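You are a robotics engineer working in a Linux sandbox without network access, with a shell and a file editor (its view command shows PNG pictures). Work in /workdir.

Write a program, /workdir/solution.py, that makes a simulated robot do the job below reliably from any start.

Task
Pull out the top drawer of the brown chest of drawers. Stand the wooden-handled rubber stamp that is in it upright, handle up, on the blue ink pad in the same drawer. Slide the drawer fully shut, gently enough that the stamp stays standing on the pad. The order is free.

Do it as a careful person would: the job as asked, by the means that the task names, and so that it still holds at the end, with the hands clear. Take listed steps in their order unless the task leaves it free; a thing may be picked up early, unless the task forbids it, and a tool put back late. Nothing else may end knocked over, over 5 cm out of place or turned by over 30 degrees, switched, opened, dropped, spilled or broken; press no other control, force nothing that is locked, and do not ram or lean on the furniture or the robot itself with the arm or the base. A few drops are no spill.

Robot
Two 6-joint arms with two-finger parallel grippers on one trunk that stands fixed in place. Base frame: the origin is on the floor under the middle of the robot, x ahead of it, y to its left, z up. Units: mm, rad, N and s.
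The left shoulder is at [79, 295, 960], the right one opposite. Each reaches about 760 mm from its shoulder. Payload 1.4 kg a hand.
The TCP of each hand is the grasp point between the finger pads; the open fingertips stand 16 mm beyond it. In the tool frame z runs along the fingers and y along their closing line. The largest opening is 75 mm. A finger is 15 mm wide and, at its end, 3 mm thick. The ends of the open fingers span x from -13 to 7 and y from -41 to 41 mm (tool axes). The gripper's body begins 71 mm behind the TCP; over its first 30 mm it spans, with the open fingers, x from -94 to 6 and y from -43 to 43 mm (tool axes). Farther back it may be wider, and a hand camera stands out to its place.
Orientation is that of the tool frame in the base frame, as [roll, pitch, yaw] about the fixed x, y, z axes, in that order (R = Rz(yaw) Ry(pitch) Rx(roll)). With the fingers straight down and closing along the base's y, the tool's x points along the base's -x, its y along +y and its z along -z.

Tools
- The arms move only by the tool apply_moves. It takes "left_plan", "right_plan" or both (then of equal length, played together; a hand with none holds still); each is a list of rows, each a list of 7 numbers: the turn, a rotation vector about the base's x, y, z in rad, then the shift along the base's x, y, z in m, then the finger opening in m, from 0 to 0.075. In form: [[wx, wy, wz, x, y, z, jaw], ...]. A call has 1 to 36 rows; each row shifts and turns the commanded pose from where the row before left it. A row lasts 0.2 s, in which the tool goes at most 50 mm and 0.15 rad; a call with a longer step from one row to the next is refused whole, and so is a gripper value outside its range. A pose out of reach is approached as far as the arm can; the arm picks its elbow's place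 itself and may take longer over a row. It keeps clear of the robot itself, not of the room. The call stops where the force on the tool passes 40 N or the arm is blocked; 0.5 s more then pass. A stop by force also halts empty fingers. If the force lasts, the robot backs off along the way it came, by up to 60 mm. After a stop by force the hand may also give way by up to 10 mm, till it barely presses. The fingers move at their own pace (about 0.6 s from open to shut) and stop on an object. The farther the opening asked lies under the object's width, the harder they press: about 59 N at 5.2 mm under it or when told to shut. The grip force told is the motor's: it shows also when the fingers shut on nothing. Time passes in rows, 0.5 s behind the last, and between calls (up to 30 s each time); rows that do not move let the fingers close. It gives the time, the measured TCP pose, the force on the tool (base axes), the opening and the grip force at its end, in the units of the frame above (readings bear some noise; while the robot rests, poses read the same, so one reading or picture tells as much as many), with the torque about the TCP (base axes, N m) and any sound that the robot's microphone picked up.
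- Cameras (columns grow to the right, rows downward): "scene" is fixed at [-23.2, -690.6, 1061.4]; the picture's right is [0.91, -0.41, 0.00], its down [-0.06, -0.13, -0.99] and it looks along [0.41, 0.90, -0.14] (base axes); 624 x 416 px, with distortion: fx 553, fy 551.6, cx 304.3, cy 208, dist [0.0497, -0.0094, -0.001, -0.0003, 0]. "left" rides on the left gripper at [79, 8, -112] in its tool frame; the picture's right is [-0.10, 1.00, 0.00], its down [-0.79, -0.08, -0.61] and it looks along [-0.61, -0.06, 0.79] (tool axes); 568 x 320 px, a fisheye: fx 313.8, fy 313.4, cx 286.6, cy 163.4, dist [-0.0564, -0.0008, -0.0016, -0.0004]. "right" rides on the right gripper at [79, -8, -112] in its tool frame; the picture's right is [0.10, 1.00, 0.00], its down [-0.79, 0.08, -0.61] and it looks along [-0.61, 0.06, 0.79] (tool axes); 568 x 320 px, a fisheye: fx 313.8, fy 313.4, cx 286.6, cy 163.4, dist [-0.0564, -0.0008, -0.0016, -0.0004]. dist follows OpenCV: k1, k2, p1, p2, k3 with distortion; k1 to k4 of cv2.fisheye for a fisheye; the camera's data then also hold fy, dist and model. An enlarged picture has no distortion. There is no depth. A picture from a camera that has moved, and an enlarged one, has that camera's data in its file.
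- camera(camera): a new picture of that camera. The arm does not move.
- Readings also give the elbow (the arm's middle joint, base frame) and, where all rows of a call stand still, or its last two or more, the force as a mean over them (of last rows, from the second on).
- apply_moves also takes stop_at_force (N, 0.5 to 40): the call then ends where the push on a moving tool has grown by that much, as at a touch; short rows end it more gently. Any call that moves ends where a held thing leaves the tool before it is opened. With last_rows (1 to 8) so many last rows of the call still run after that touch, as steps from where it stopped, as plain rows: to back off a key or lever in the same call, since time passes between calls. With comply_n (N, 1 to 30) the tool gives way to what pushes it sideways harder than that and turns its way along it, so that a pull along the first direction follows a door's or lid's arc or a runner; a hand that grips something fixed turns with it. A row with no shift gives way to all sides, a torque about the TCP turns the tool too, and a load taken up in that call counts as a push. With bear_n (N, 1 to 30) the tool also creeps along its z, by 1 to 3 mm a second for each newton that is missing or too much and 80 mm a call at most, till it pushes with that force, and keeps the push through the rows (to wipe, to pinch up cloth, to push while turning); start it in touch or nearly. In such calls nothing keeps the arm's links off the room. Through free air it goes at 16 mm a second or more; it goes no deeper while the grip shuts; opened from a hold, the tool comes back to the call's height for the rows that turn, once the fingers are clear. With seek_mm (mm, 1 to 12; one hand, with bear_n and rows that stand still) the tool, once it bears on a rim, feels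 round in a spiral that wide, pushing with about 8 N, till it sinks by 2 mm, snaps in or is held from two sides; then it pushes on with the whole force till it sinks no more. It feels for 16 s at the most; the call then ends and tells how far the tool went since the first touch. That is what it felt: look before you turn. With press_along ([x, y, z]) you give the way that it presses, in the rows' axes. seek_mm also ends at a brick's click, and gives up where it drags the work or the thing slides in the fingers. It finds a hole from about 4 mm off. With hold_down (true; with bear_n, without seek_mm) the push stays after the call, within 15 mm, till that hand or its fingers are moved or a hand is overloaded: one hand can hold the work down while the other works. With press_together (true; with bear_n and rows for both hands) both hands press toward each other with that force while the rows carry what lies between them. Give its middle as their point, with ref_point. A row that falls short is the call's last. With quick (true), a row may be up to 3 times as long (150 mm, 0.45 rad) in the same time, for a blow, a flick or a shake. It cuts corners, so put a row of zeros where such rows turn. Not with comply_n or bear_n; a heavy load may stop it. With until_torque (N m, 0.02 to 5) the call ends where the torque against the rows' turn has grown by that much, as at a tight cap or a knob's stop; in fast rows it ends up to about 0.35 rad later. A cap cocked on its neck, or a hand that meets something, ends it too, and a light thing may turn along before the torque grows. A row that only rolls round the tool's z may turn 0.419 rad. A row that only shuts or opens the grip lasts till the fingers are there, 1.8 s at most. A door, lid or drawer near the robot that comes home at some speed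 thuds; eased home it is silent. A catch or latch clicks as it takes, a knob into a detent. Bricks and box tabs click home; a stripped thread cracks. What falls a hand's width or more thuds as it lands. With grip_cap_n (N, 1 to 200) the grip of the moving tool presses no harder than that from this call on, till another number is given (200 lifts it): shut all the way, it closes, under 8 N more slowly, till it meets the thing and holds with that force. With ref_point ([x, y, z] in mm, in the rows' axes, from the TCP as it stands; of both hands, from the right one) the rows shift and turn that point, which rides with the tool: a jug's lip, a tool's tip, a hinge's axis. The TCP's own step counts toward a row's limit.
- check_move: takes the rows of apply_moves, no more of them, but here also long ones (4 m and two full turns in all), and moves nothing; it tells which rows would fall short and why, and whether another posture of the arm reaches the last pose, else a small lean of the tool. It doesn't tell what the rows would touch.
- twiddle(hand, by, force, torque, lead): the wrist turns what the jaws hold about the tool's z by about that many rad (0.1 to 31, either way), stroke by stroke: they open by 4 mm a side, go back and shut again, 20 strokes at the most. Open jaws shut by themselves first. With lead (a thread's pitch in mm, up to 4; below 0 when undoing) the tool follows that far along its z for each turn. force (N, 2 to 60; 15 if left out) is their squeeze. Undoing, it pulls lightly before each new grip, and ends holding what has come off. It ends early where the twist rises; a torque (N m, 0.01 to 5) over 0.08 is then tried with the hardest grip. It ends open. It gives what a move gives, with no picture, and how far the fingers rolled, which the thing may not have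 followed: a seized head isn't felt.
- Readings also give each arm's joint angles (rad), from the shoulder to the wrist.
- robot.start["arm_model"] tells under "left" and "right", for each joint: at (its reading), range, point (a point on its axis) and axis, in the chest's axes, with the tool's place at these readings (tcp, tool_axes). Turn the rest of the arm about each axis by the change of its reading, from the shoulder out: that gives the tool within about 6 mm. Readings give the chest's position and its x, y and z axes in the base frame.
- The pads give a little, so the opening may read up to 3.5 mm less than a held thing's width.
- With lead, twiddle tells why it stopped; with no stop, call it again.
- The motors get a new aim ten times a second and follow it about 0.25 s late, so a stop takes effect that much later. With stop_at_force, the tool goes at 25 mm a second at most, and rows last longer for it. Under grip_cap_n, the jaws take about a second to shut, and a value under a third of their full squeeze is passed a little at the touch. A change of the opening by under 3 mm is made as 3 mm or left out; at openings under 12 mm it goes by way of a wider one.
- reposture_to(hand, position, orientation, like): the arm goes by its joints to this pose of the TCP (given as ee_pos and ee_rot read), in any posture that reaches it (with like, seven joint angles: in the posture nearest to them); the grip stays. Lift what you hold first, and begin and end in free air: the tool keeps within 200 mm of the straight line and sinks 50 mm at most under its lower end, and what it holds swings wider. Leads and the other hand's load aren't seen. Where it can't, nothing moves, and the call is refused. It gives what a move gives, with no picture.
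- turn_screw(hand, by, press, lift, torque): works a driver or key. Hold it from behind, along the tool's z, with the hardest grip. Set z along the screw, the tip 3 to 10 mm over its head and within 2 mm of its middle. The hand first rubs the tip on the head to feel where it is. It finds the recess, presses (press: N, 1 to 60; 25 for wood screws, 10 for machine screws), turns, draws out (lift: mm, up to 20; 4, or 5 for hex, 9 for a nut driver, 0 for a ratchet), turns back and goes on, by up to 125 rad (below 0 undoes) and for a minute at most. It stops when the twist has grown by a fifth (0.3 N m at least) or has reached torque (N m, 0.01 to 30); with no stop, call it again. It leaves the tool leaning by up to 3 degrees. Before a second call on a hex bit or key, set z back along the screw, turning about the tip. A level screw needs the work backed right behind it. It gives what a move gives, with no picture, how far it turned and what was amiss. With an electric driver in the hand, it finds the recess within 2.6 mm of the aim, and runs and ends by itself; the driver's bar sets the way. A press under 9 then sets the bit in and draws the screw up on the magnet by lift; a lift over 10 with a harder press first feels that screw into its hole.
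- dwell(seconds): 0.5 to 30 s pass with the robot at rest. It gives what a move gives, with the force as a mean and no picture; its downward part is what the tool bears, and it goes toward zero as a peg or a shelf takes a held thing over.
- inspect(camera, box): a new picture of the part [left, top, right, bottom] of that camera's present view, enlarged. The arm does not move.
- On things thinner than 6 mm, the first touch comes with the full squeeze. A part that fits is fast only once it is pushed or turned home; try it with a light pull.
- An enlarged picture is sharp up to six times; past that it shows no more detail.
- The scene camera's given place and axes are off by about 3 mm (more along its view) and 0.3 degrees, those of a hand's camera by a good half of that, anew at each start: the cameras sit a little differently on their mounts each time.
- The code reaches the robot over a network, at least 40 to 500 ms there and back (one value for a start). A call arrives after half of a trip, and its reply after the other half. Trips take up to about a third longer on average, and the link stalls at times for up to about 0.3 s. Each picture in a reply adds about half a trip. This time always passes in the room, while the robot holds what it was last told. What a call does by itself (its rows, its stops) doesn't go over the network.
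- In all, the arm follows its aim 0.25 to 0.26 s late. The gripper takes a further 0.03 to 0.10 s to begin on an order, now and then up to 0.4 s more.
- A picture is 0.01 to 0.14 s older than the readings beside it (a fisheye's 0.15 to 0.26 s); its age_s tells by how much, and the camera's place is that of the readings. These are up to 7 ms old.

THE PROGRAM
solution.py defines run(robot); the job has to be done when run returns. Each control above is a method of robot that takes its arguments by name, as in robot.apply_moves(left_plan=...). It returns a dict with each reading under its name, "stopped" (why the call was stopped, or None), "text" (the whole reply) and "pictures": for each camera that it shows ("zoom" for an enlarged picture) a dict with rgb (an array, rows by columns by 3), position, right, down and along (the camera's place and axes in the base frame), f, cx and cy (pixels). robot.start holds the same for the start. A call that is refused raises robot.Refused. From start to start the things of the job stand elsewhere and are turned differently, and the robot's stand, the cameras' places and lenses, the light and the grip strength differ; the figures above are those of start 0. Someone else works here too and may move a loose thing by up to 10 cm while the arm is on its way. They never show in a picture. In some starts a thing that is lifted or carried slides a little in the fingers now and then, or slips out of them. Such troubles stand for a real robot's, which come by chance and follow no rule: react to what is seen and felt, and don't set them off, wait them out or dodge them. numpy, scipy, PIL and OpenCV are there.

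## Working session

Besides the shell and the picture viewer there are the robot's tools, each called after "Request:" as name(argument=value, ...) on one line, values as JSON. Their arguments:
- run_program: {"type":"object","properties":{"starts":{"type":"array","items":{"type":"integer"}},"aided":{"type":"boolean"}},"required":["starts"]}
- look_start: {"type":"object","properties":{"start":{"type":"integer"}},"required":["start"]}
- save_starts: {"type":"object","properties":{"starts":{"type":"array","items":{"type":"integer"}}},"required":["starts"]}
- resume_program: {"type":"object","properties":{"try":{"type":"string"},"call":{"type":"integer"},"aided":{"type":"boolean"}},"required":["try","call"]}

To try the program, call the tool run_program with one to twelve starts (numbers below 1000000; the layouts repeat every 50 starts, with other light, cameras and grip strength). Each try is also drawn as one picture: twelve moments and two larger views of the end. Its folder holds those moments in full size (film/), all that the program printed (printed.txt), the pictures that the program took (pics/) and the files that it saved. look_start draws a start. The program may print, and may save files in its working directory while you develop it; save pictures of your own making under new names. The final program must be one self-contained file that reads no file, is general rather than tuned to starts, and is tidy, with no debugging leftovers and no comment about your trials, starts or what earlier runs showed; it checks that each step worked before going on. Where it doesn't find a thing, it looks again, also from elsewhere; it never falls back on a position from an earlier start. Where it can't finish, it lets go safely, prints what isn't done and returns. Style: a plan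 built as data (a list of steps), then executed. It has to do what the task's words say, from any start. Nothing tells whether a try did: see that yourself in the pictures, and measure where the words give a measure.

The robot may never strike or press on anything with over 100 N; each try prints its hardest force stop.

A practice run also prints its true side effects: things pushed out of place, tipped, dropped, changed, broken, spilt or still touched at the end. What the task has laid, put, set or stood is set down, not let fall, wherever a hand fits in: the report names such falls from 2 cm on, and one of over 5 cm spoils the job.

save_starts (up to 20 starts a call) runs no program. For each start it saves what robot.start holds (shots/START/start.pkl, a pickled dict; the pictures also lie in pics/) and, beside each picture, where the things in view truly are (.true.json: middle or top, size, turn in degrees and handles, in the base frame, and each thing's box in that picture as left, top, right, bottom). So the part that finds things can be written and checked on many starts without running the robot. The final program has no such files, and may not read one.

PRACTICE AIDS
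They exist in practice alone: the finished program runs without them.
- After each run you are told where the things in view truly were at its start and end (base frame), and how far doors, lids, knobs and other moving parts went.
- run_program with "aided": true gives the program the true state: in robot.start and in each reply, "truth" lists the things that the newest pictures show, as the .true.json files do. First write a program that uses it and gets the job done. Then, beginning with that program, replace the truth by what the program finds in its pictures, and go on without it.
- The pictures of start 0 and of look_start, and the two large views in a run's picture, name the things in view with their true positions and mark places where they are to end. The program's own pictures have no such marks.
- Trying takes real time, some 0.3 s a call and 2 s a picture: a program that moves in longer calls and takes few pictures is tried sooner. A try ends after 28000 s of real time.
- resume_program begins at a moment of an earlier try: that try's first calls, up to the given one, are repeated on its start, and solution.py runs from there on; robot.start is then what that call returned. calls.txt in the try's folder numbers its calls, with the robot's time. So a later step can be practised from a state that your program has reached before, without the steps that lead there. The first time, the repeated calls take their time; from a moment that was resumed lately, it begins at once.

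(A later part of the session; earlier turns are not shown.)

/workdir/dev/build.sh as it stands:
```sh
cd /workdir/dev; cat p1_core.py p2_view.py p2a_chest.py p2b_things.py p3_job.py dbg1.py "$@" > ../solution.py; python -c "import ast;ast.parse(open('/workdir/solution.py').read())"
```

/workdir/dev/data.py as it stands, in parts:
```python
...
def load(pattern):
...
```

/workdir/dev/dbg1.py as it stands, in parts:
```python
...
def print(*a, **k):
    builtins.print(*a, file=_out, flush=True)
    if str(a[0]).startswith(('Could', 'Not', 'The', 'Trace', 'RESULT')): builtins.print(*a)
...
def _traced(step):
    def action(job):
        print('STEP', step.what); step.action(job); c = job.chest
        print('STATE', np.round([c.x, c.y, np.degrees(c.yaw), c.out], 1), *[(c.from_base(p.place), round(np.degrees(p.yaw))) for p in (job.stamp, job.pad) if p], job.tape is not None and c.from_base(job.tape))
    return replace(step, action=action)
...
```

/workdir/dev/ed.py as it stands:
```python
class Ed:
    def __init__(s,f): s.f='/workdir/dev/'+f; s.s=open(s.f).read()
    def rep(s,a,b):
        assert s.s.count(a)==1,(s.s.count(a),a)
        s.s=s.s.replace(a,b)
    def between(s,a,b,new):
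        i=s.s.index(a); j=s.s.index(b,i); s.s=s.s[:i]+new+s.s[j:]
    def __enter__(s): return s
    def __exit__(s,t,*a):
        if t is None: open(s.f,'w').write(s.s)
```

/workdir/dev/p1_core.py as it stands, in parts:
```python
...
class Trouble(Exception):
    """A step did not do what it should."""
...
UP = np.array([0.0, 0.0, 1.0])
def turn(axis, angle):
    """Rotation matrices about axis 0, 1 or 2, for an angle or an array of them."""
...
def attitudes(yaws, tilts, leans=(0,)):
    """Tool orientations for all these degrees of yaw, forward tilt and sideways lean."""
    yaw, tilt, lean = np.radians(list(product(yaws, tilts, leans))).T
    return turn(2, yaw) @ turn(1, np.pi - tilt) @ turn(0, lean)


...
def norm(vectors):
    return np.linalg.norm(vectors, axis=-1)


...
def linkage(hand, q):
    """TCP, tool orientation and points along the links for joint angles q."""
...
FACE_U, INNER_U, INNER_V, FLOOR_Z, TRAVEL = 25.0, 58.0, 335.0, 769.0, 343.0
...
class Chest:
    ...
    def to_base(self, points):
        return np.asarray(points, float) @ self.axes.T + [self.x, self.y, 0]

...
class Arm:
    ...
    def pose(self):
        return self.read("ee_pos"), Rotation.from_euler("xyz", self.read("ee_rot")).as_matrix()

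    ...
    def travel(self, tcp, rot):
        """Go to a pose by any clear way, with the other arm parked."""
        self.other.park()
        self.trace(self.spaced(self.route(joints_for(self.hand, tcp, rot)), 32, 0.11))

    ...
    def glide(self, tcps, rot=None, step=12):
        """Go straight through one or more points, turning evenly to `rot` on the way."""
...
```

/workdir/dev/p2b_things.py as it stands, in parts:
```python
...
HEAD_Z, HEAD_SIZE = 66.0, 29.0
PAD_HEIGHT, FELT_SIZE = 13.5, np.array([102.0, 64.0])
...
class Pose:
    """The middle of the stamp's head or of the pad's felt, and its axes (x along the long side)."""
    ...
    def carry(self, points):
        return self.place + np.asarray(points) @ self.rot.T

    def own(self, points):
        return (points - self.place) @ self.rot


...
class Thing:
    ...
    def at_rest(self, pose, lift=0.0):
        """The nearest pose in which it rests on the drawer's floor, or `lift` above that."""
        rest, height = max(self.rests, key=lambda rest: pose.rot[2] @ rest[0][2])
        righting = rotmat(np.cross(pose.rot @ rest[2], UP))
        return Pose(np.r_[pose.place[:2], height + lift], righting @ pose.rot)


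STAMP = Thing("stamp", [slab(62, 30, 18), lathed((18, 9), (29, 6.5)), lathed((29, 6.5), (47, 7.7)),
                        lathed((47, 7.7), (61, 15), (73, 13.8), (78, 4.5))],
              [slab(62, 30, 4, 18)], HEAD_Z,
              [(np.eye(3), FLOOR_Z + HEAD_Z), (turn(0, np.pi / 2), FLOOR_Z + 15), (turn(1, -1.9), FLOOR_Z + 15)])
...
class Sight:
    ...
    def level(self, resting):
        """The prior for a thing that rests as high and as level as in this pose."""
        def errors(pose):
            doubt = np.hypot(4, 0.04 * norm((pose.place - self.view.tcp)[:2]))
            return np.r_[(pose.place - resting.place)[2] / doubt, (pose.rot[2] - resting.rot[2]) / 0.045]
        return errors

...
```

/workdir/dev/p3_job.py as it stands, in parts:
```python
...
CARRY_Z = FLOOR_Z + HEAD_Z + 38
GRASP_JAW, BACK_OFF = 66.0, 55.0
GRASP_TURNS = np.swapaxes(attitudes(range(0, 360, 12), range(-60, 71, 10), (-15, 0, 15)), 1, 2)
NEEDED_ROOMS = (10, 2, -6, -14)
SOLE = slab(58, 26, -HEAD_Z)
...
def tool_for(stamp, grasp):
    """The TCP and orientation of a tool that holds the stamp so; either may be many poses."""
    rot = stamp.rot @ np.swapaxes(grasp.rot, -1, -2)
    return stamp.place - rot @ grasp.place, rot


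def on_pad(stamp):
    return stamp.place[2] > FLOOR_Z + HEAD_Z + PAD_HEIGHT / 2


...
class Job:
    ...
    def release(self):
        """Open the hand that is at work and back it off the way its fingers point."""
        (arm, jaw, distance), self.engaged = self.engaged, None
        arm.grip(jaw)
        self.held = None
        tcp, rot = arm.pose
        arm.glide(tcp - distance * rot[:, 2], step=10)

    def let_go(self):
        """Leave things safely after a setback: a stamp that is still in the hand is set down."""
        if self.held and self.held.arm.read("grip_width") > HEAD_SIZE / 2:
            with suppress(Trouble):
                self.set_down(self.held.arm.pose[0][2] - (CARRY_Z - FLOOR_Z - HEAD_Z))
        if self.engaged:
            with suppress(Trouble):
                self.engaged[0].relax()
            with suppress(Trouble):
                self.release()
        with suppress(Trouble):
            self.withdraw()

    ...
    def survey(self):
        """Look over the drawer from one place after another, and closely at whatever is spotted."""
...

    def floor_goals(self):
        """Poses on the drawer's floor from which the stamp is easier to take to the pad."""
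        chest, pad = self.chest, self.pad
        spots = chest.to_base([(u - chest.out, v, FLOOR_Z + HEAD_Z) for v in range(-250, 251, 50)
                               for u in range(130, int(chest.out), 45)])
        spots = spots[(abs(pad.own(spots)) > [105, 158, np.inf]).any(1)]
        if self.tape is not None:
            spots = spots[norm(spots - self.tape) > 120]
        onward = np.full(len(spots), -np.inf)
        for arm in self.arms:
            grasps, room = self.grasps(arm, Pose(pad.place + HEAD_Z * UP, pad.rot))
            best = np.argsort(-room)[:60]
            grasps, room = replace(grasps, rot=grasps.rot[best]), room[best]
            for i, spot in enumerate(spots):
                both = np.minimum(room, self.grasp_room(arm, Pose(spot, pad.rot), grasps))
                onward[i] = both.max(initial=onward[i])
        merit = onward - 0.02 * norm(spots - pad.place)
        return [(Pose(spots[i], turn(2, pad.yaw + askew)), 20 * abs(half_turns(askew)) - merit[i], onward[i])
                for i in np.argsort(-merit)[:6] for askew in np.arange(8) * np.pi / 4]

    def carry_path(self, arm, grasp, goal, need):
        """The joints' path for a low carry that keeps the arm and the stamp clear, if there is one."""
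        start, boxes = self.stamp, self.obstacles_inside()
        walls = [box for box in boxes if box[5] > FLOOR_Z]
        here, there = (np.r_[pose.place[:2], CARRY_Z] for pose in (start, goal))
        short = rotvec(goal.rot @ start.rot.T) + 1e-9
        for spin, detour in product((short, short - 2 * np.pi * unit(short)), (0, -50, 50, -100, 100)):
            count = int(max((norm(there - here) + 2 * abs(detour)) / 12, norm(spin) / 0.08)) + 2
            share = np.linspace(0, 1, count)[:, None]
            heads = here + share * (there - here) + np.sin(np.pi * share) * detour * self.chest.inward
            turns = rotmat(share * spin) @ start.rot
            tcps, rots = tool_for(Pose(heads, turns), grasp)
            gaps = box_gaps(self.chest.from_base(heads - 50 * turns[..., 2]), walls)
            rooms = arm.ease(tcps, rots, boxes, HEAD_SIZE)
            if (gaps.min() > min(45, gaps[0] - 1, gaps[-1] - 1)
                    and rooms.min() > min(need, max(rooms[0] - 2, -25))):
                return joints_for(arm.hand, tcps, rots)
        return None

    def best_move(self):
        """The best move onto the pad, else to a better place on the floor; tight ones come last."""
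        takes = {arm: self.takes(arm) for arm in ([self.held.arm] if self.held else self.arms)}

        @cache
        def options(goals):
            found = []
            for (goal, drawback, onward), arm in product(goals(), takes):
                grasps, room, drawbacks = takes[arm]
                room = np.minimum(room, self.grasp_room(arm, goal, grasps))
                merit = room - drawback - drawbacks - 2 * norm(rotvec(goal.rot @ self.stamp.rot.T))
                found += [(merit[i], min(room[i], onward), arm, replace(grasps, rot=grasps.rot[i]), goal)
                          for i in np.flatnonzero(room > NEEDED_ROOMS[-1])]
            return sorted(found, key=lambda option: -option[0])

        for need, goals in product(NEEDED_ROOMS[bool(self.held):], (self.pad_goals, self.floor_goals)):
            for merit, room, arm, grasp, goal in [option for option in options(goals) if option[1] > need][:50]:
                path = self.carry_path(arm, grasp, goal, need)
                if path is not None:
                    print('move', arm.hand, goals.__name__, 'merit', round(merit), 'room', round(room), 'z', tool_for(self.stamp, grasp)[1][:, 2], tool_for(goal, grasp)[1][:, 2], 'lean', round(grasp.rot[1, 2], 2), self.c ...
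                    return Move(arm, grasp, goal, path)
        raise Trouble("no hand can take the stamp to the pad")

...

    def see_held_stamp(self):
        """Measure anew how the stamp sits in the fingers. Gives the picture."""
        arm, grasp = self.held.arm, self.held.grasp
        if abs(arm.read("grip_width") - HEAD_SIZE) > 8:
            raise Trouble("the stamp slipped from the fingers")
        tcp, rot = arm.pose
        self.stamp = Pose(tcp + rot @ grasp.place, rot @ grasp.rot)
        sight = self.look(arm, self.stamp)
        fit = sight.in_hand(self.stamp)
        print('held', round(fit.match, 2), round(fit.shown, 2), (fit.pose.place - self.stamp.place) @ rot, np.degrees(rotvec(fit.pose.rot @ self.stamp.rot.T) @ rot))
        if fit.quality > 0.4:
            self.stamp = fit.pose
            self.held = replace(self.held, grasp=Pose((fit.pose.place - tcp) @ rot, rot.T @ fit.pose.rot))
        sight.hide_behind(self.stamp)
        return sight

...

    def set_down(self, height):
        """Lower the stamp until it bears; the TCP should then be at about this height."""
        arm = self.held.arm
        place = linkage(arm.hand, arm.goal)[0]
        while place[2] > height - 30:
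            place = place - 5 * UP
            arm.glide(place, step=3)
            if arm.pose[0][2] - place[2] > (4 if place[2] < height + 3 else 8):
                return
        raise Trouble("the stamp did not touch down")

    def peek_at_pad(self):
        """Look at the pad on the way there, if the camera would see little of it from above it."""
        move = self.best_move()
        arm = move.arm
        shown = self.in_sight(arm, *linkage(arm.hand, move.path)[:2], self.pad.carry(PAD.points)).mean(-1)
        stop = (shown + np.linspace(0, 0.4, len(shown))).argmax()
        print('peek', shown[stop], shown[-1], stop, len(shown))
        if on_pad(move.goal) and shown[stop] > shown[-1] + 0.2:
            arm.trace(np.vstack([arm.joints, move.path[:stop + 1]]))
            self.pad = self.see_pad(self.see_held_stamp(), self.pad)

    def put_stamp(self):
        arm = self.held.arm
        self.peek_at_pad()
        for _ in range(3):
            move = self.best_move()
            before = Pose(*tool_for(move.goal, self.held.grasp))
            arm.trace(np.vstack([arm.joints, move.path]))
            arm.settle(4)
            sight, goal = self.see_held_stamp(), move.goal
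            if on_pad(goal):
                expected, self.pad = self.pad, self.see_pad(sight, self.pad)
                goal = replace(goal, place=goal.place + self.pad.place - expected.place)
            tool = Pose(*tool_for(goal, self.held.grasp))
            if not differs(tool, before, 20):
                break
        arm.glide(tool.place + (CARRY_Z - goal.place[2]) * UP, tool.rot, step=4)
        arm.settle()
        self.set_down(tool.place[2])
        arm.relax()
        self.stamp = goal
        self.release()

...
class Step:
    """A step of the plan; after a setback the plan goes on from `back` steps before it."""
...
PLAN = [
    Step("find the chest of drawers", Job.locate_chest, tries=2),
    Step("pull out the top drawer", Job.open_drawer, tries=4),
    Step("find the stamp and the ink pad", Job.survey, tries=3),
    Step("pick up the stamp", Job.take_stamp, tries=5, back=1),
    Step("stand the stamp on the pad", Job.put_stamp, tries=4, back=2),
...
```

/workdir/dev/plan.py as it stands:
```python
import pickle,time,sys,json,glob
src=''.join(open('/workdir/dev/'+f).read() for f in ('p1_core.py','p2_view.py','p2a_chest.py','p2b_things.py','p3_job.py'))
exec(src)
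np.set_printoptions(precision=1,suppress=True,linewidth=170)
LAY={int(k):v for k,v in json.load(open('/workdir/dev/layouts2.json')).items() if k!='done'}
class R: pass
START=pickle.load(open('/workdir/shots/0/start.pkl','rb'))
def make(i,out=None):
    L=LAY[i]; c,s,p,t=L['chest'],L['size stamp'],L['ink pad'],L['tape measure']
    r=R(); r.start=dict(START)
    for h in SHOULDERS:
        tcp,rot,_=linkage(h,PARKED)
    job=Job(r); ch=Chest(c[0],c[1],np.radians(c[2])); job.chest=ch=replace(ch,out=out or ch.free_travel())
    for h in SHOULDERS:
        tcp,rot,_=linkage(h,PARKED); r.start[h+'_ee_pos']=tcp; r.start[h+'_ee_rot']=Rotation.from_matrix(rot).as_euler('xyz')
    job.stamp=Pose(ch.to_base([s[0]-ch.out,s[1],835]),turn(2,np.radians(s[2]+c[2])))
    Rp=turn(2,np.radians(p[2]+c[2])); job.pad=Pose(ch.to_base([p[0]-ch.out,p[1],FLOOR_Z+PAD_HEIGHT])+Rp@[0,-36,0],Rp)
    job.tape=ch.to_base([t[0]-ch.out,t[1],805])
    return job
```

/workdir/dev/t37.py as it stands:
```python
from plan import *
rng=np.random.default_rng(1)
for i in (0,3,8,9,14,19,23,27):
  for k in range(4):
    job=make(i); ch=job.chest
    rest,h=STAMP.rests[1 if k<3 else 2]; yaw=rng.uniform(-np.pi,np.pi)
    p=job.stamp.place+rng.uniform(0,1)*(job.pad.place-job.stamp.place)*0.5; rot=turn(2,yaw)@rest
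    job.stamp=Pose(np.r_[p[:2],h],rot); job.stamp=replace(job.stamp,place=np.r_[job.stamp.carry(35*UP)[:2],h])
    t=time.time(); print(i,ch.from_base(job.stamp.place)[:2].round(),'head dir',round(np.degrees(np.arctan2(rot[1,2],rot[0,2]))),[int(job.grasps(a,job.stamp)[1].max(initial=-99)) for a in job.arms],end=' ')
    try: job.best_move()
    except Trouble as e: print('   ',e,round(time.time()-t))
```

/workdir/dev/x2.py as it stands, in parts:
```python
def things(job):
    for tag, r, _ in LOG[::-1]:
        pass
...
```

```bash
cd /workdir/dev; python - <<'E'
from ed import Ed
with Ed('p3_job.py') as e:
    e.rep('''GRASP_TURNS = np.swapaxes(attitudes(range(0, 360, 12), range(-60, 71, 10), (-15, 0, 15)), 1, 2)
''','''GRASP_TILTS = (-90, *range(-60, 71, 10), 90)
GRASP_TURNS = np.swapaxes(attitudes(range(0, 360, 10), GRASP_TILTS, (-15, 0, 15)), 1, 2)
''')
    e.between('    def floor_goals(self):','        onward = np.full','''    def free_spots(self):
        """Places for the standing stamp's head over the drawer's floor, clear of the other things."""
        chest = self.chest
        spots = chest.to_base([(u - chest.out, v, FLOOR_Z + HEAD_Z) for v in range(-250, 251, 50)
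                               for u in range(130, int(chest.out), 45)])
        spots = spots[(abs(self.pad.own(spots)) > [105, 158, np.inf]).any(1)]
        return spots if self.tape is None else spots[norm(spots - self.tape) > 120]

    def floor_goals(self):
        """Poses on the drawer's floor from which the stamp is easier to take to the pad."""
        pad, spots = self.pad, self.free_spots()
''')
    e.rep('''    def carry_path(self''','''    def lying_goals(self):
        """Poses in which a fallen stamp lies along the drawer's front, so that a hand can right it."""
        chest, goals = self.chest, []
        if self.stamp.upright:
            return goals
        handle = self.stamp.rot[:, 2]
        middle = chest.to_base([(INNER_U - chest.out) / 2, 0, FLOOR_Z + HEAD_Z])
        for spot, side in product(sorted(self.free_spots(), key=lambda spot: norm(spot - middle))[:5], (-1, 1)):
            rot = turn(2, chest.yaw + side * np.pi / 2 - np.arctan2(handle[1], handle[0])) @ self.stamp.rot
            goals.append((STAMP.at_rest(Pose(spot + 25 * rot[:, 2], rot)), 0.1 * norm(spot - middle), 3))
        return goals

    def carry_path(self''')
    e.rep('''        for need, goals in product(NEEDED_ROOMS[bool(self.held):], (self.pad_goals, self.floor_goals)):
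''','''        kinds = self.pad_goals, self.floor_goals, self.lying_goals
        for need, goals in product(NEEDED_ROOMS[bool(self.held):], kinds):
''')
    e.rep('''                self.set_down(self.held.arm.pose[0][2] - (CARRY_Z - FLOOR_Z - HEAD_Z))
''','''                self.set_down(FLOOR_Z)
''')
    e.between('    def set_down(self','    def peek_at_pad','''    def set_down(self, level):
        """Lower the stamp until it bears on something at about this level."""
        arm = self.held.arm
        place = linkage(arm.hand, arm.goal)[0]
        height = arm.pose[0][2] + level - self.held_stamp().carry(STAMP.points)[:, 2].min() + RUBBER
        while place[2] > height - 30:
            place = place - 5 * UP
            arm.glide(place, step=3)
            if arm.pose[0][2] - place[2] > (4 if place[2] < height + 3 else 8):
                return
        raise Trouble("the stamp did not touch down")

''')
    e.rep('self.set_down(tool.place[2])','self.set_down(FLOOR_Z + PAD_HEIGHT * on_pad(goal))')
    e.rep('''        arm, grasp = self.held.arm, self.held.grasp
        if abs(''','''        arm = self.held.arm
        if abs(''')
    e.rep('''        tcp, rot = arm.pose
        self.stamp = Pose(tcp + rot @ grasp.place, rot @ grasp.rot)
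''','''        (tcp, rot), self.stamp = arm.pose, self.held_stamp()
''')
    e.rep('''    def see_held_stamp(self):''','''    def held_stamp(self):
        tcp, rot = self.held.arm.pose
        return Pose(tcp + rot @ self.held.grasp.place, rot @ self.held.grasp.rot)

    def see_held_stamp(self):''')
    e.rep(" + RUBBER\n"," + 4\n")
E
python t37.py
cat > t38.py <<'E'
import pickle,glob,re,numpy as np,json,os,sys
for f in sorted(glob.glob(f'/workdir/runs/{sys.argv[1]}/log.pkl')):
    L=pickle.load(open(f,'rb')); last={}
    for i,e in enumerate(L):
        r=e[1]
        T={t['name']:t for t in r.get('truth',[])}
        if 'top chest drawer' in T and len(T['top chest drawer'].get('handles',[]))==2:
            D=T['top chest drawer']; H=np.array(D['handles']); v=H[0]-H[1]; v/=np.linalg.norm(v); u=np.array([v[1],-v[0],0]); O=H.mean(0)
            for n in('size stamp','ink pad','tape measure'):
              if n in T:
                d=np.array(T[n]['centre'])-O; p=np.array([d@u,d@v,T[n]['centre'][2]])
                held=len(e)>2 and e[2].get('held')
                if n in last and np.linalg.norm(p-last[n][0])>6 and not (n=='size stamp' and (held or last[n][1])): print(f.split('/')[-2],i+1,n,last[n][0].round(),p.round(),e[0][:50])
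                last[n]=p,held
E
python t38.py '0[12][0-9]_*' | head -30
```

```text
0 [-192.  -83.] head dir -86 [-1, 7] move right pad_goals merit -20 room 6 z [-0.   0.5 -0.9] [-0.4  0.8 -0.5] lean 0.0 [-145.2   60.6  848.5] 0
0 [-223.  -26.] head dir 142 [-6, -12] move left lying_goals merit -58 room -14 z [-0.1 -0.1 -1. ] [-0.1 -0.  -1. ] lean 0.0 [-213.  -25.  784.] -25
0 [-252. -116.] head dir -158 [-99, -99]     no hand can take the stamp to the pad 1
0 [-205. -133.] head dir -62 [-99, 2] move right lying_goals merit -41 room 2 z [-0.2  0.2 -0.9] [-0.1  0.3 -0.9] lean -0.0 [-213.   -73.7  784. ] 65
3 [-81.  67.] head dir -72 [-7, 2] move right floor_goals merit -17 room 2 z [-0.   0.5 -0.9] [ 0.6 -0.7 -0.5] lean -0.13 [-78. -50. 835.] 45
3 [-57. 126.] head dir 1 [-99, -99]     no hand can take the stamp to the pad 1
3 [-123.  120.] head dir -151 [6, 2] move left pad_goals merit -39 room 4 z [ 0.4  0.3 -0.9] [ 0.5  0.7 -0.5] lean -0.13 [-92.9 194.7 848.5] -19
3 [-103.  152.] head dir 109 [5, -8] move left lying_goals merit -30 room 3 z [ 0.1 -0.3 -0.9] [-0.  -0.3 -0.9] lean 0.0 [-123.    23.7  784. ] -79
8 [-184.   65.] head dir 138 [7, 6] move right lying_goals merit -32 room 3 z [ 0. -0. -1.] [-0.  0. -1.] lean 0.0 [-123.  -25.  784.] -68
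8 [-198.   42.] head dir 163 [-9, -11] move right lying_goals merit -50 room -11 z [-0.  -0.1 -1. ] [ 0.1  0.  -1. ] lean -0.0 [-123.  -25.  784.] -68
8 [-128.   33.] head dir 0 [4, 7] move right lying_goals merit -31 room 3 z [ 0. -0. -1.] [ 0.  0. -1.] lean 0.0 [-123.   25.  784.] -68
8 [-163.   84.] head dir 175 [-99, -99]     no hand can take the stamp to the pad 1
9 [-166.  180.] head dir 76 [7, -99] move left pad_goals merit -27 room 3 z [-0.  -0.3 -0.9] [ 0.3  0.9 -0.3] lean 0.09 [-161.5  283.4  848.5] 0
9 [-170.   64.] head dir -75 [6, 6] move right pad_goals merit -30 room 3 z [-0.   0.3 -0.9] [ 0.2  0.9 -0.3] lean -0.09 [-161.5  283.4  848.5] 0
9 [-202.  191.] head dir 148 [-1, -99] move left lying_goals merit -50 room -12 z [ 0.   0.1 -1. ] [ 0.1 -0.  -1. ] lean -0.0 [-168.   25.  784.] 17
9 [-214.   77.] head dir -174 [-99, -99]     no hand can take the stamp to the pad 1
14 [-91. -92.] head dir -46 [-99, 7] move right lying_goals merit -37 room 3 z [-0.  0. -1.] [-0.  0. -1.] lean 0.0 [-213.  -75.  784.] 26
14 [-93. -75.] head dir -49 [-99, 7] move right lying_goals merit -36 room 3 z [-0.  0. -1.] [-0.  0. -1.] lean 0.0 [-213.  -75.  784.] 26
14 [-122.  -66.] head dir 104 [4, 7] move left pad_goals merit -18 room 3 z [ 0.3 -0.7 -0.7] [ 0.4  0.5 -0.7] lean 0.2 [-123.2   94.4  848.5] 0
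14 [-142. -153.] head dir 165 [0, 0] move left lying_goals merit -46 room -1 z [ 0.3 -0.2 -0.9] [-0.2 -0.3 -0.9] lean 0.0 [-213.   -26.3  784. ] -64
19 [-86.  26.] head dir -39 [-99, 3] move right lying_goals merit -34 room 3 z [ 0.1  0.1 -1. ] [ 0.1  0.  -1. ] lean -0.0 [-123.  -25.  784.] 51
19 [-119.  -60.] head dir -57 [-99, 7] move right floor_goals merit -18 room 2 z [-0.2  0.5 -0.9] [-0.   0.9 -0.5] lean -0.13 [-168.    0.  835.] 45
19 [-98.  21.] head dir 32 [-1, -99] move left lying_goals merit -40 room -2 z [ 0.1 -0.2 -1. ] [ 0.3 -0.  -1. ] lean -0.0 [-168.   25.  784.] 51
19 [-150.   33.] head dir -176 [-99, -11] move right lying_goals merit -52 room -14 z [ 0.3  0.4 -0.9] [-0.3  0.3 -0.9] lean 0.0 [-168.   -23.7  784. ] -39
23 [-142.   50.] head dir 143 [0, 6] move right pad_goals merit -24 room 5 z [ 0.3 -0.2 -0.9] [ 0.4  0.9 -0.3] lean 0.0 [-97.5 194.6 848.5] 0
23 [-82.  10.] head dir -24 [-99, -9] move right lying_goals merit -47 room -10 z [ 0.2  0.5 -0.9] [ 0.5 -0.  -0.9] lean 0.0 [-123.  -25.  784.] 22
23 [-147.   39.] head dir 159 [-99, 3] move right lying_goals merit -35 room 3 z [ 0.   0.1 -1. ] [ 0.1 -0.  -1. ] lean -0.0 [-123.   25.  784.] 22
23 [-112.  -44.] head dir 69 [-7, -4] move right lying_goals merit -41 room -5 z [ 0.2 -0.4 -0.9] [ 0.3 -0.3 -0.9] lean 0.0 [-123.    23.7  784. ] -68
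27 [-70.  25.] head dir 38 [0, -99] move left lying_goals merit -37 room 1 z [ 0.1 -0.1 -1. ] [ 0.2 -0.  -1. ] lean 0.0 [-168.   25.  784.] -28
27 [-70. -32.] head dir 46 [-1, -99] move left lying_goals merit -39 room -2 z [ 0.2 -0.2 -1. ] [ 0.3 -0.  -1. ] lean -0.0 [-168.   25.  784.] -28
27 [-125. -135.] head dir -171 [-2, 0] move left floor_goals merit -8 room -5 z [ 0.5  0.  -0.9] [ 0.4 -0.8 -0.5] lean -0.13 [-78.   0. 835.] 0
27 [-117.  -45.] head dir -128 [0, 5] move right floor_goals merit -31 room 3 z [ 0.4  0.7 -0.7] [-0.3  0.8 -0.5] lean 0.13 [-168.    0.  835.] -90
014_start0 56 size stamp [ 104. -147.  808.] [ 100. -149.  828.] send/glide/run/<module>
014_start0 58 size stamp [ 101. -149.  828.] [193.  60. 835.] send/glide/run/<module>
014_start0 59 size stamp [193.  60. 835.] [198.  65. 836.] send/settle/run/<module>
014_start0 61 size stamp [198.  65. 836.] [199.  66. 824.] send/glide/run/<module>
014_start10 44 size stamp [260. -91. 809.] [255. -93. 822.] send/glide/run/<module>
014_start10 46 size stamp [255. -93. 822.] [125.  55. 824.] send/glide/run/<module>
014_start10 47 size stamp [125.  55. 824.] [125.  57. 833.] send/settle/run/<module>
014_start10 50 size stamp [126.  57. 836.] [128.  59. 826.] send/glide/run/<module>
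014_start13 42 size stamp [204. -39. 809.] [202. -39. 832.] send/glide/run/<module>
014_start13 44 size stamp [202. -39. 832.] [281. 191. 839.] send/glide/run/<module>
014_start13 47 size stamp [281. 190. 837.] [281. 191. 824.] send/glide/run/<module>
014_start14 54 size stamp [ 233. -172.  809.] [ 226. -175.  826.] send/glide/run/<module>
014_start14 56 size stamp [ 226. -175.  826.] [222.  82. 833.] send/glide/run/<module>
014_start14 59 size stamp [223.  83. 833.] [224.  85. 822.] send/glide/run/<module>
014_start2 57 size stamp [135.   9. 809.] [133.  11. 829.] send/glide/run/<module>
014_start2 59 size stamp [133.  11. 829.] [168. 144. 832.] send/glide/run/<module>
014_start2 65 size stamp [170. 145. 844.] [173. 145. 831.] send/glide/run/<module>
014_start2 68 size stamp [172. 145. 831.] [176. 145. 822.] send/grip/run/<module>
014_start3 46 size stamp [251.  99. 808.] [256. 102. 811.] send/grip/run/<module>
014_start3 47 size stamp [256. 102. 811.] [252. 103. 825.] send/glide/run/<module>
014_start3 49 size stamp [252. 103. 825.] [257. 201. 843.] send/glide/run/<module>
014_start3 49 ink pad [257. 230. 777.] [254. 241. 777.] send/glide/run/<module>
014_start3 51 size stamp [256. 204. 841.] [254. 207. 836.] send/settle/run/<module>
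014_start3 52 size stamp [254. 207. 836.] [254. 207. 844.] send/settle/run/<module>
014_start3 55 size stamp [256. 206. 845.] [260. 203. 840.] send/glide/run/<module>
014_start3 58 size stamp [260. 203. 839.] [277. 270. 794.] send/grip/run/<module>
014_start6 43 size stamp [ 147. -182.  809.] [ 141. -183.  826.] send/glide/run/<module>
014_start6 45 size stamp [ 141. -183.  826.] [139. 133. 835.] send/glide/run/<module>
014_start6 48 size stamp [140. 138. 838.] [141. 140. 824.] send/glide/run/<module>
014_start7 54 size stamp [105. -53. 809.] [102. -51. 828.] send/glide/run/<module>
```

```bash
cd /workdir/dev; sed -i 's/0.1 \* norm(spot - middle), 3))/0.1 * norm(spot - middle), 0))/' p3_job.py; python t38.py '0[12][0-9]_*' | grep -v 'size stamp' | head; python t38.py '0(19|2*)_*'; python t38.py '02*_*' | grep 'size stamp' | head; cat > x7.py <<'E'

def knock(job):
    if getattr(job,'knocked',0): return
    job.knocked=1
    ang=job.stamp.yaw+np.pi/2
    d=turn(2,ang)[:,0]
    mid=job.chest.to_base([-140,-40,835])
    if (mid-job.stamp.place)@d<0: d=-d
    m=job.best_move(); arm=m.arm; rot=tool_for(job.stamp,m.grasp)[1]; arm.jaw=0
    p=job.stamp.place+12*UP
    arm.travel(p-45*d+60*UP,rot); arm.glide([p-45*d,p+30*d,p+30*d+70*UP],step=6)
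    job.survey()
PLAN.insert(3,_traced(Step('knock',knock,1)))
PLAN[4:7]=[replace(s,back=s.back+1) for s in PLAN[4:7]]
E
sh build.sh x7.py
```

```text
014_start3 49 ink pad [257. 230. 777.] [254. 241. 777.] send/glide/run/<module>
016_start23 49 ink pad [260. 228. 777.] [267. 234. 777.] command/trace/glide/put_stamp
022_start24 59 ink pad [274.  65. 777.] [282.  70. 777.] command/trace/glide/put_stamp/action
020_start4 53 size stamp [176.  18. 808.] [120.  -1. 784.] picture/look/look_closely/survey/action
```

Request:
run_program(starts=[8,19,11,20], aided=true)

```text
start 8: the program ran to its end; ended at 800 s after 326 calls; force stops 0; side effects: none; picture: runs/023_start8/film.png
truly, at the start (base frame, mm): top chest drawer middle [705.0, -50.0, 810.0], slid to 0.0 (shut 0.0, open 343.0); heel strap middle [600.0, 140.0, 1015.0], turned to 0.0 degrees (shut 0.0, open 150.0); heel strap middle [600.0, 230.0, 1015.0], turned to 0.0 degrees (shut 0.0, open 150.0); left finished sandal middle [650.0, 141.0, 991.0], turned 0.0 degrees; right finished sandal middle [650.0, 229.0, 991.0], turned 0.0 degrees; index card middle [670.0, -130.0, 951.0], turned -90.0 degrees
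truly, at the end (base frame, mm): top chest drawer middle [705.0, -50.0, 810.0], slid to -0.0 (shut 0.0, open 343.0); size stamp middle [806.0, 92.0, 822.0], turned -111.0 degrees; ink pad middle [765.0, 113.0, 777.0], turned 68.0 degrees; heel strap middle [600.0, 230.0, 1015.0], turned to 0.0 degrees (shut 0.0, open 150.0); heel strap middle [600.0, 140.0, 1015.0], turned to 0.0 degrees (shut 0.0, open 150.0); marker pen middle [630.0, -320.0, 959.0], turned -80.0 degrees; right finished sandal middle [650.0, 229.0, 991.0], turned 0.0 degrees
truly, parts that move: top chest drawer slides from 0 (shut) to 343 (open) mm: 0 at the start, 0 to 331.3 on the way, -0 at the end; heel strap turns from 0 (shut) to 150 (open) degrees: 0 at the start, 0 to 0 on the way, 0 at the end; heel strap turns from 0 (shut) to 150 (open) degrees: 0 at the start, 0 to 0 on the way, 0 at the end; second chest drawer slides from 0 (shut) to 343 (open) mm: 0 at the start, 0 to 0 on the way, 0 at the end; kitchen scale tare button slides from 0 (shut) to 2 (open) mm: -0 at the start, -0 to -0 on the way, -0 at the end
Could not pick up the stamp: the right arm was stopped (stopped in row 7 (right hand): the held thing left the tool; the commanded pose is now the measured one).
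Could not pick up the stamp: something holds the right hand back.
Could not pick up the stamp: the right arm was stopped (stopped in row 6 (right hand): the held thing left the tool; the commanded pose is now the measured one).
Could not see that the stamp stands on the felt: the stamp had to be set down on the way.
Could not see that the stamp stands on the felt: the stamp had to be set down on the way.
RESULT [-1.2 -7.8 -0.2] -10.808597521558067
The stamp stands on the ink pad and the drawer is shut.

start 19: the program ran to its end; ended at 116 s after 44 calls; force stops 0; side effects: none; picture: runs/023_start19/film.png
truly, at the start (base frame, mm): top chest drawer middle [755.0, -100.0, 810.0], slid to 0.0 (shut 0.0, open 343.0); heel strap middle [650.0, 180.0, 1015.0], turned to 0.0 degrees (shut 0.0, open 150.0); heel strap middle [650.0, 90.0, 1015.0], turned to 0.0 degrees (shut 0.0, open 150.0); index card middle [720.0, -180.0, 951.0], turned -90.0 degrees; right finished sandal middle [700.0, 179.0, 991.0], turned 0.0 degrees; left finished sandal middle [700.0, 91.0, 991.0], turned 0.0 degrees
truly, at the end (base frame, mm): top chest drawer middle [412.0, -100.0, 810.0], slid to 343.0 (shut 0.0, open 343.0); size stamp middle [435.0, -166.0, 808.0], turned -175.0 degrees; ink pad middle [494.0, 79.0, 777.0], turned 129.0 degrees; tape measure middle [434.0, -350.0, 803.0], turned -70.0 degrees; heel strap middle [650.0, 180.0, 1015.0], turned to 0.0 degrees (shut 0.0, open 150.0)
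truly, parts that move: top chest drawer slides from 0 (shut) to 343 (open) mm: 0 at the start, 0 to 343 on the way, 343 at the end; heel strap turns from 0 (shut) to 150 (open) degrees: 0 at the start, 0 to 0 on the way, 0 at the end; heel strap turns from 0 (shut) to 150 (open) degrees: 0 at the start, 0 to 0 on the way, 0 at the end; heel strap turns from 0 (shut) to 150 (open) degrees: 0 at the start, 0 to 0 on the way, 0 at the end; second chest drawer slides from 0 (shut) to 343 (open) mm: 0 at the start, 0 to 0 on the way, 0 at the end; kitchen scale tare button slides from 0 (shut) to 2 (open) mm: -0 at the start, -0 to -0 on the way, -0 at the end
Traceback (most recent call last):
  File "solution.py", line 1575, in run
    _run(robot)
    ~~~~^^^^^^^
  File "solution.py", line 1531, in run
    step.action(job)
    ~~~~~~~~~~~^^^^^
  File "solution.py", line 1568, in action
    print('STEP', step.what); step.action(job); c = job.chest
                              ~~~~~~~~~~~^^^^^
  File "solution.py", line 1590, in knock
    arm.travel(p-45*d+60*UP,rot); arm.glide([p-45*d,p+30*d,p+30*d+70*UP],step=6)
    ~~~~~~~~~~^^^^^^^^^^^^^^^^^^
  File "solution.py", line 362, in travel
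    self.trace(self.spaced(self.route(joints_for(self.hand, tcp, rot)), 32, 0.11))
                           ~~~~~~~~~~^^^^^^^^^^^^^^^^^^^^^^^^^^^^^^^^^
  File "solution.py", line 349, in route
    way, least = best_way(nodes, room)
                 ~~~~~~~~^^^^^^^^^^^^^
  File "solution.py", line 231, in best_way
    way.append(before[way[-1]])
               ~~~~~~^^^^^^^^^
IndexError: index -9999 is out of bounds for axis 0 with size 74

start 11: the program ran to its end; ended at 289 s after 97 calls; force stops 0; side effects: stamp tipped; picture: runs/023_start11/film.png
truly, at the start (base frame, mm): top chest drawer middle [755.0, -50.0, 810.0], slid to 0.0 (shut 0.0, open 343.0); heel strap middle [650.0, 230.0, 1015.0], turned to 0.0 degrees (shut 0.0, open 150.0); heel strap middle [650.0, 140.0, 1015.0], turned to 0.0 degrees (shut 0.0, open 150.0); right finished sandal middle [701.0, 229.0, 991.0], turned 0.0 degrees; left finished sandal middle [701.0, 141.0, 991.0], turned 0.0 degrees; index card middle [720.0, -130.0, 951.0], turned -90.0 degrees; marker pen middle [680.0, -320.0, 959.0], turned -80.0 degrees
truly, at the end (base frame, mm): top chest drawer middle [412.0, -50.0, 810.0], slid to 343.0 (shut 0.0, open 343.0); size stamp middle [462.0, 21.0, 784.0], turned 105.0 degrees; ink pad middle [446.0, 146.0, 777.0], turned -19.0 degrees; tape measure middle [385.0, -149.0, 803.0], turned -70.0 degrees; heel strap middle [650.0, 230.0, 1015.0], turned to 0.0 degrees (shut 0.0, open 150.0)
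truly, parts that move: top chest drawer slides from 0 (shut) to 343 (open) mm: 0 at the start, 0 to 343 on the way, 343 at the end; heel strap turns from 0 (shut) to 150 (open) degrees: 0 at the start, 0 to 0 on the way, 0 at the end; heel strap turns from 0 (shut) to 150 (open) degrees: 0 at the start, 0 to 0 on the way, 0 at the end; heel strap turns from 0 (shut) to 150 (open) degrees: 0 at the start, 0 to 0 on the way, 0 at the end; second chest drawer slides from 0 (shut) to 343 (open) mm: 0 at the start, 0 to 0 on the way, 0 at the end; kitchen scale tare button slides from 0 (shut) to 2 (open) mm: -0 at the start, -0 to -0 on the way, -0 at the end
Could not pick up the stamp: no hand can take the stamp to the pad.
Could not pick up the stamp: no hand can take the stamp to the pad.
Could not pick up the stamp: no hand can take the stamp to the pad.
Could not pick up the stamp: no hand can take the stamp to the pad.
Could not pick up the stamp: no hand can take the stamp to the pad.
Not done: find the stamp and the ink pad; knock; pick up the stamp; stand the stamp on the pad; see that the stamp stands on the felt; slide the drawer shut; take the hands clear

start 20: the program ran to its end; ended at 379 s after 166 calls; force stops 0; side effects: none; picture: runs/023_start20/film.png
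truly, at the start (base frame, mm): top chest drawer middle [755.0, 0.0, 810.0], slid to 0.0 (shut 0.0, open 343.0); heel strap middle [650.0, 190.0, 1015.0], turned to 0.0 degrees (shut 0.0, open 150.0); heel strap middle [650.0, 280.0, 1015.0], turned to 0.0 degrees (shut 0.0, open 150.0); index card middle [720.0, -80.0, 951.0], turned -90.0 degrees; marker pen middle [680.0, -270.0, 959.0], turned -80.0 degrees; left finished sandal middle [700.0, 191.0, 991.0], turned 0.0 degrees; right finished sandal middle [700.0, 279.0, 991.0], turned 0.0 degrees
truly, at the end (base frame, mm): top chest drawer middle [755.0, 0.0, 810.0], slid to -0.0 (shut 0.0, open 343.0); size stamp middle [826.0, 47.0, 822.0], turned 70.0 degrees; ink pad middle [858.0, 36.0, 777.0], turned -110.0 degrees; heel strap middle [650.0, 280.0, 1015.0], turned to 0.0 degrees (shut 0.0, open 150.0); heel strap middle [650.0, 190.0, 1015.0], turned to 0.0 degrees (shut 0.0, open 150.0)
truly, parts that move: top chest drawer slides from 0 (shut) to 343 (open) mm: 0 at the start, 0 to 343 on the way, -0 at the end; heel strap turns from 0 (shut) to 150 (open) degrees: 0 at the start, 0 to 0 on the way, 0 at the end; heel strap turns from 0 (shut) to 150 (open) degrees: 0 at the start, 0 to 0 on the way, 0 at the end; second chest drawer slides from 0 (shut) to 343 (open) mm: 0 at the start, 0 to 0 on the way, 0 at the end; kitchen scale tare button slides from 0 (shut) to 2 (open) mm: -0 at the start, -0 to -0 on the way, -0 at the end; heel strap turns from 0 (shut) to 150 (open) degrees: 0 at the start, 0 to 0 on the way, 0 at the end
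Could not see that the stamp stands on the felt: the stamp does not stand where it was put.
RESULT [ 1.7 -2.1 -3.2] -16.642544266361675
The stamp stands on the ink pad and the drawer is shut.
```

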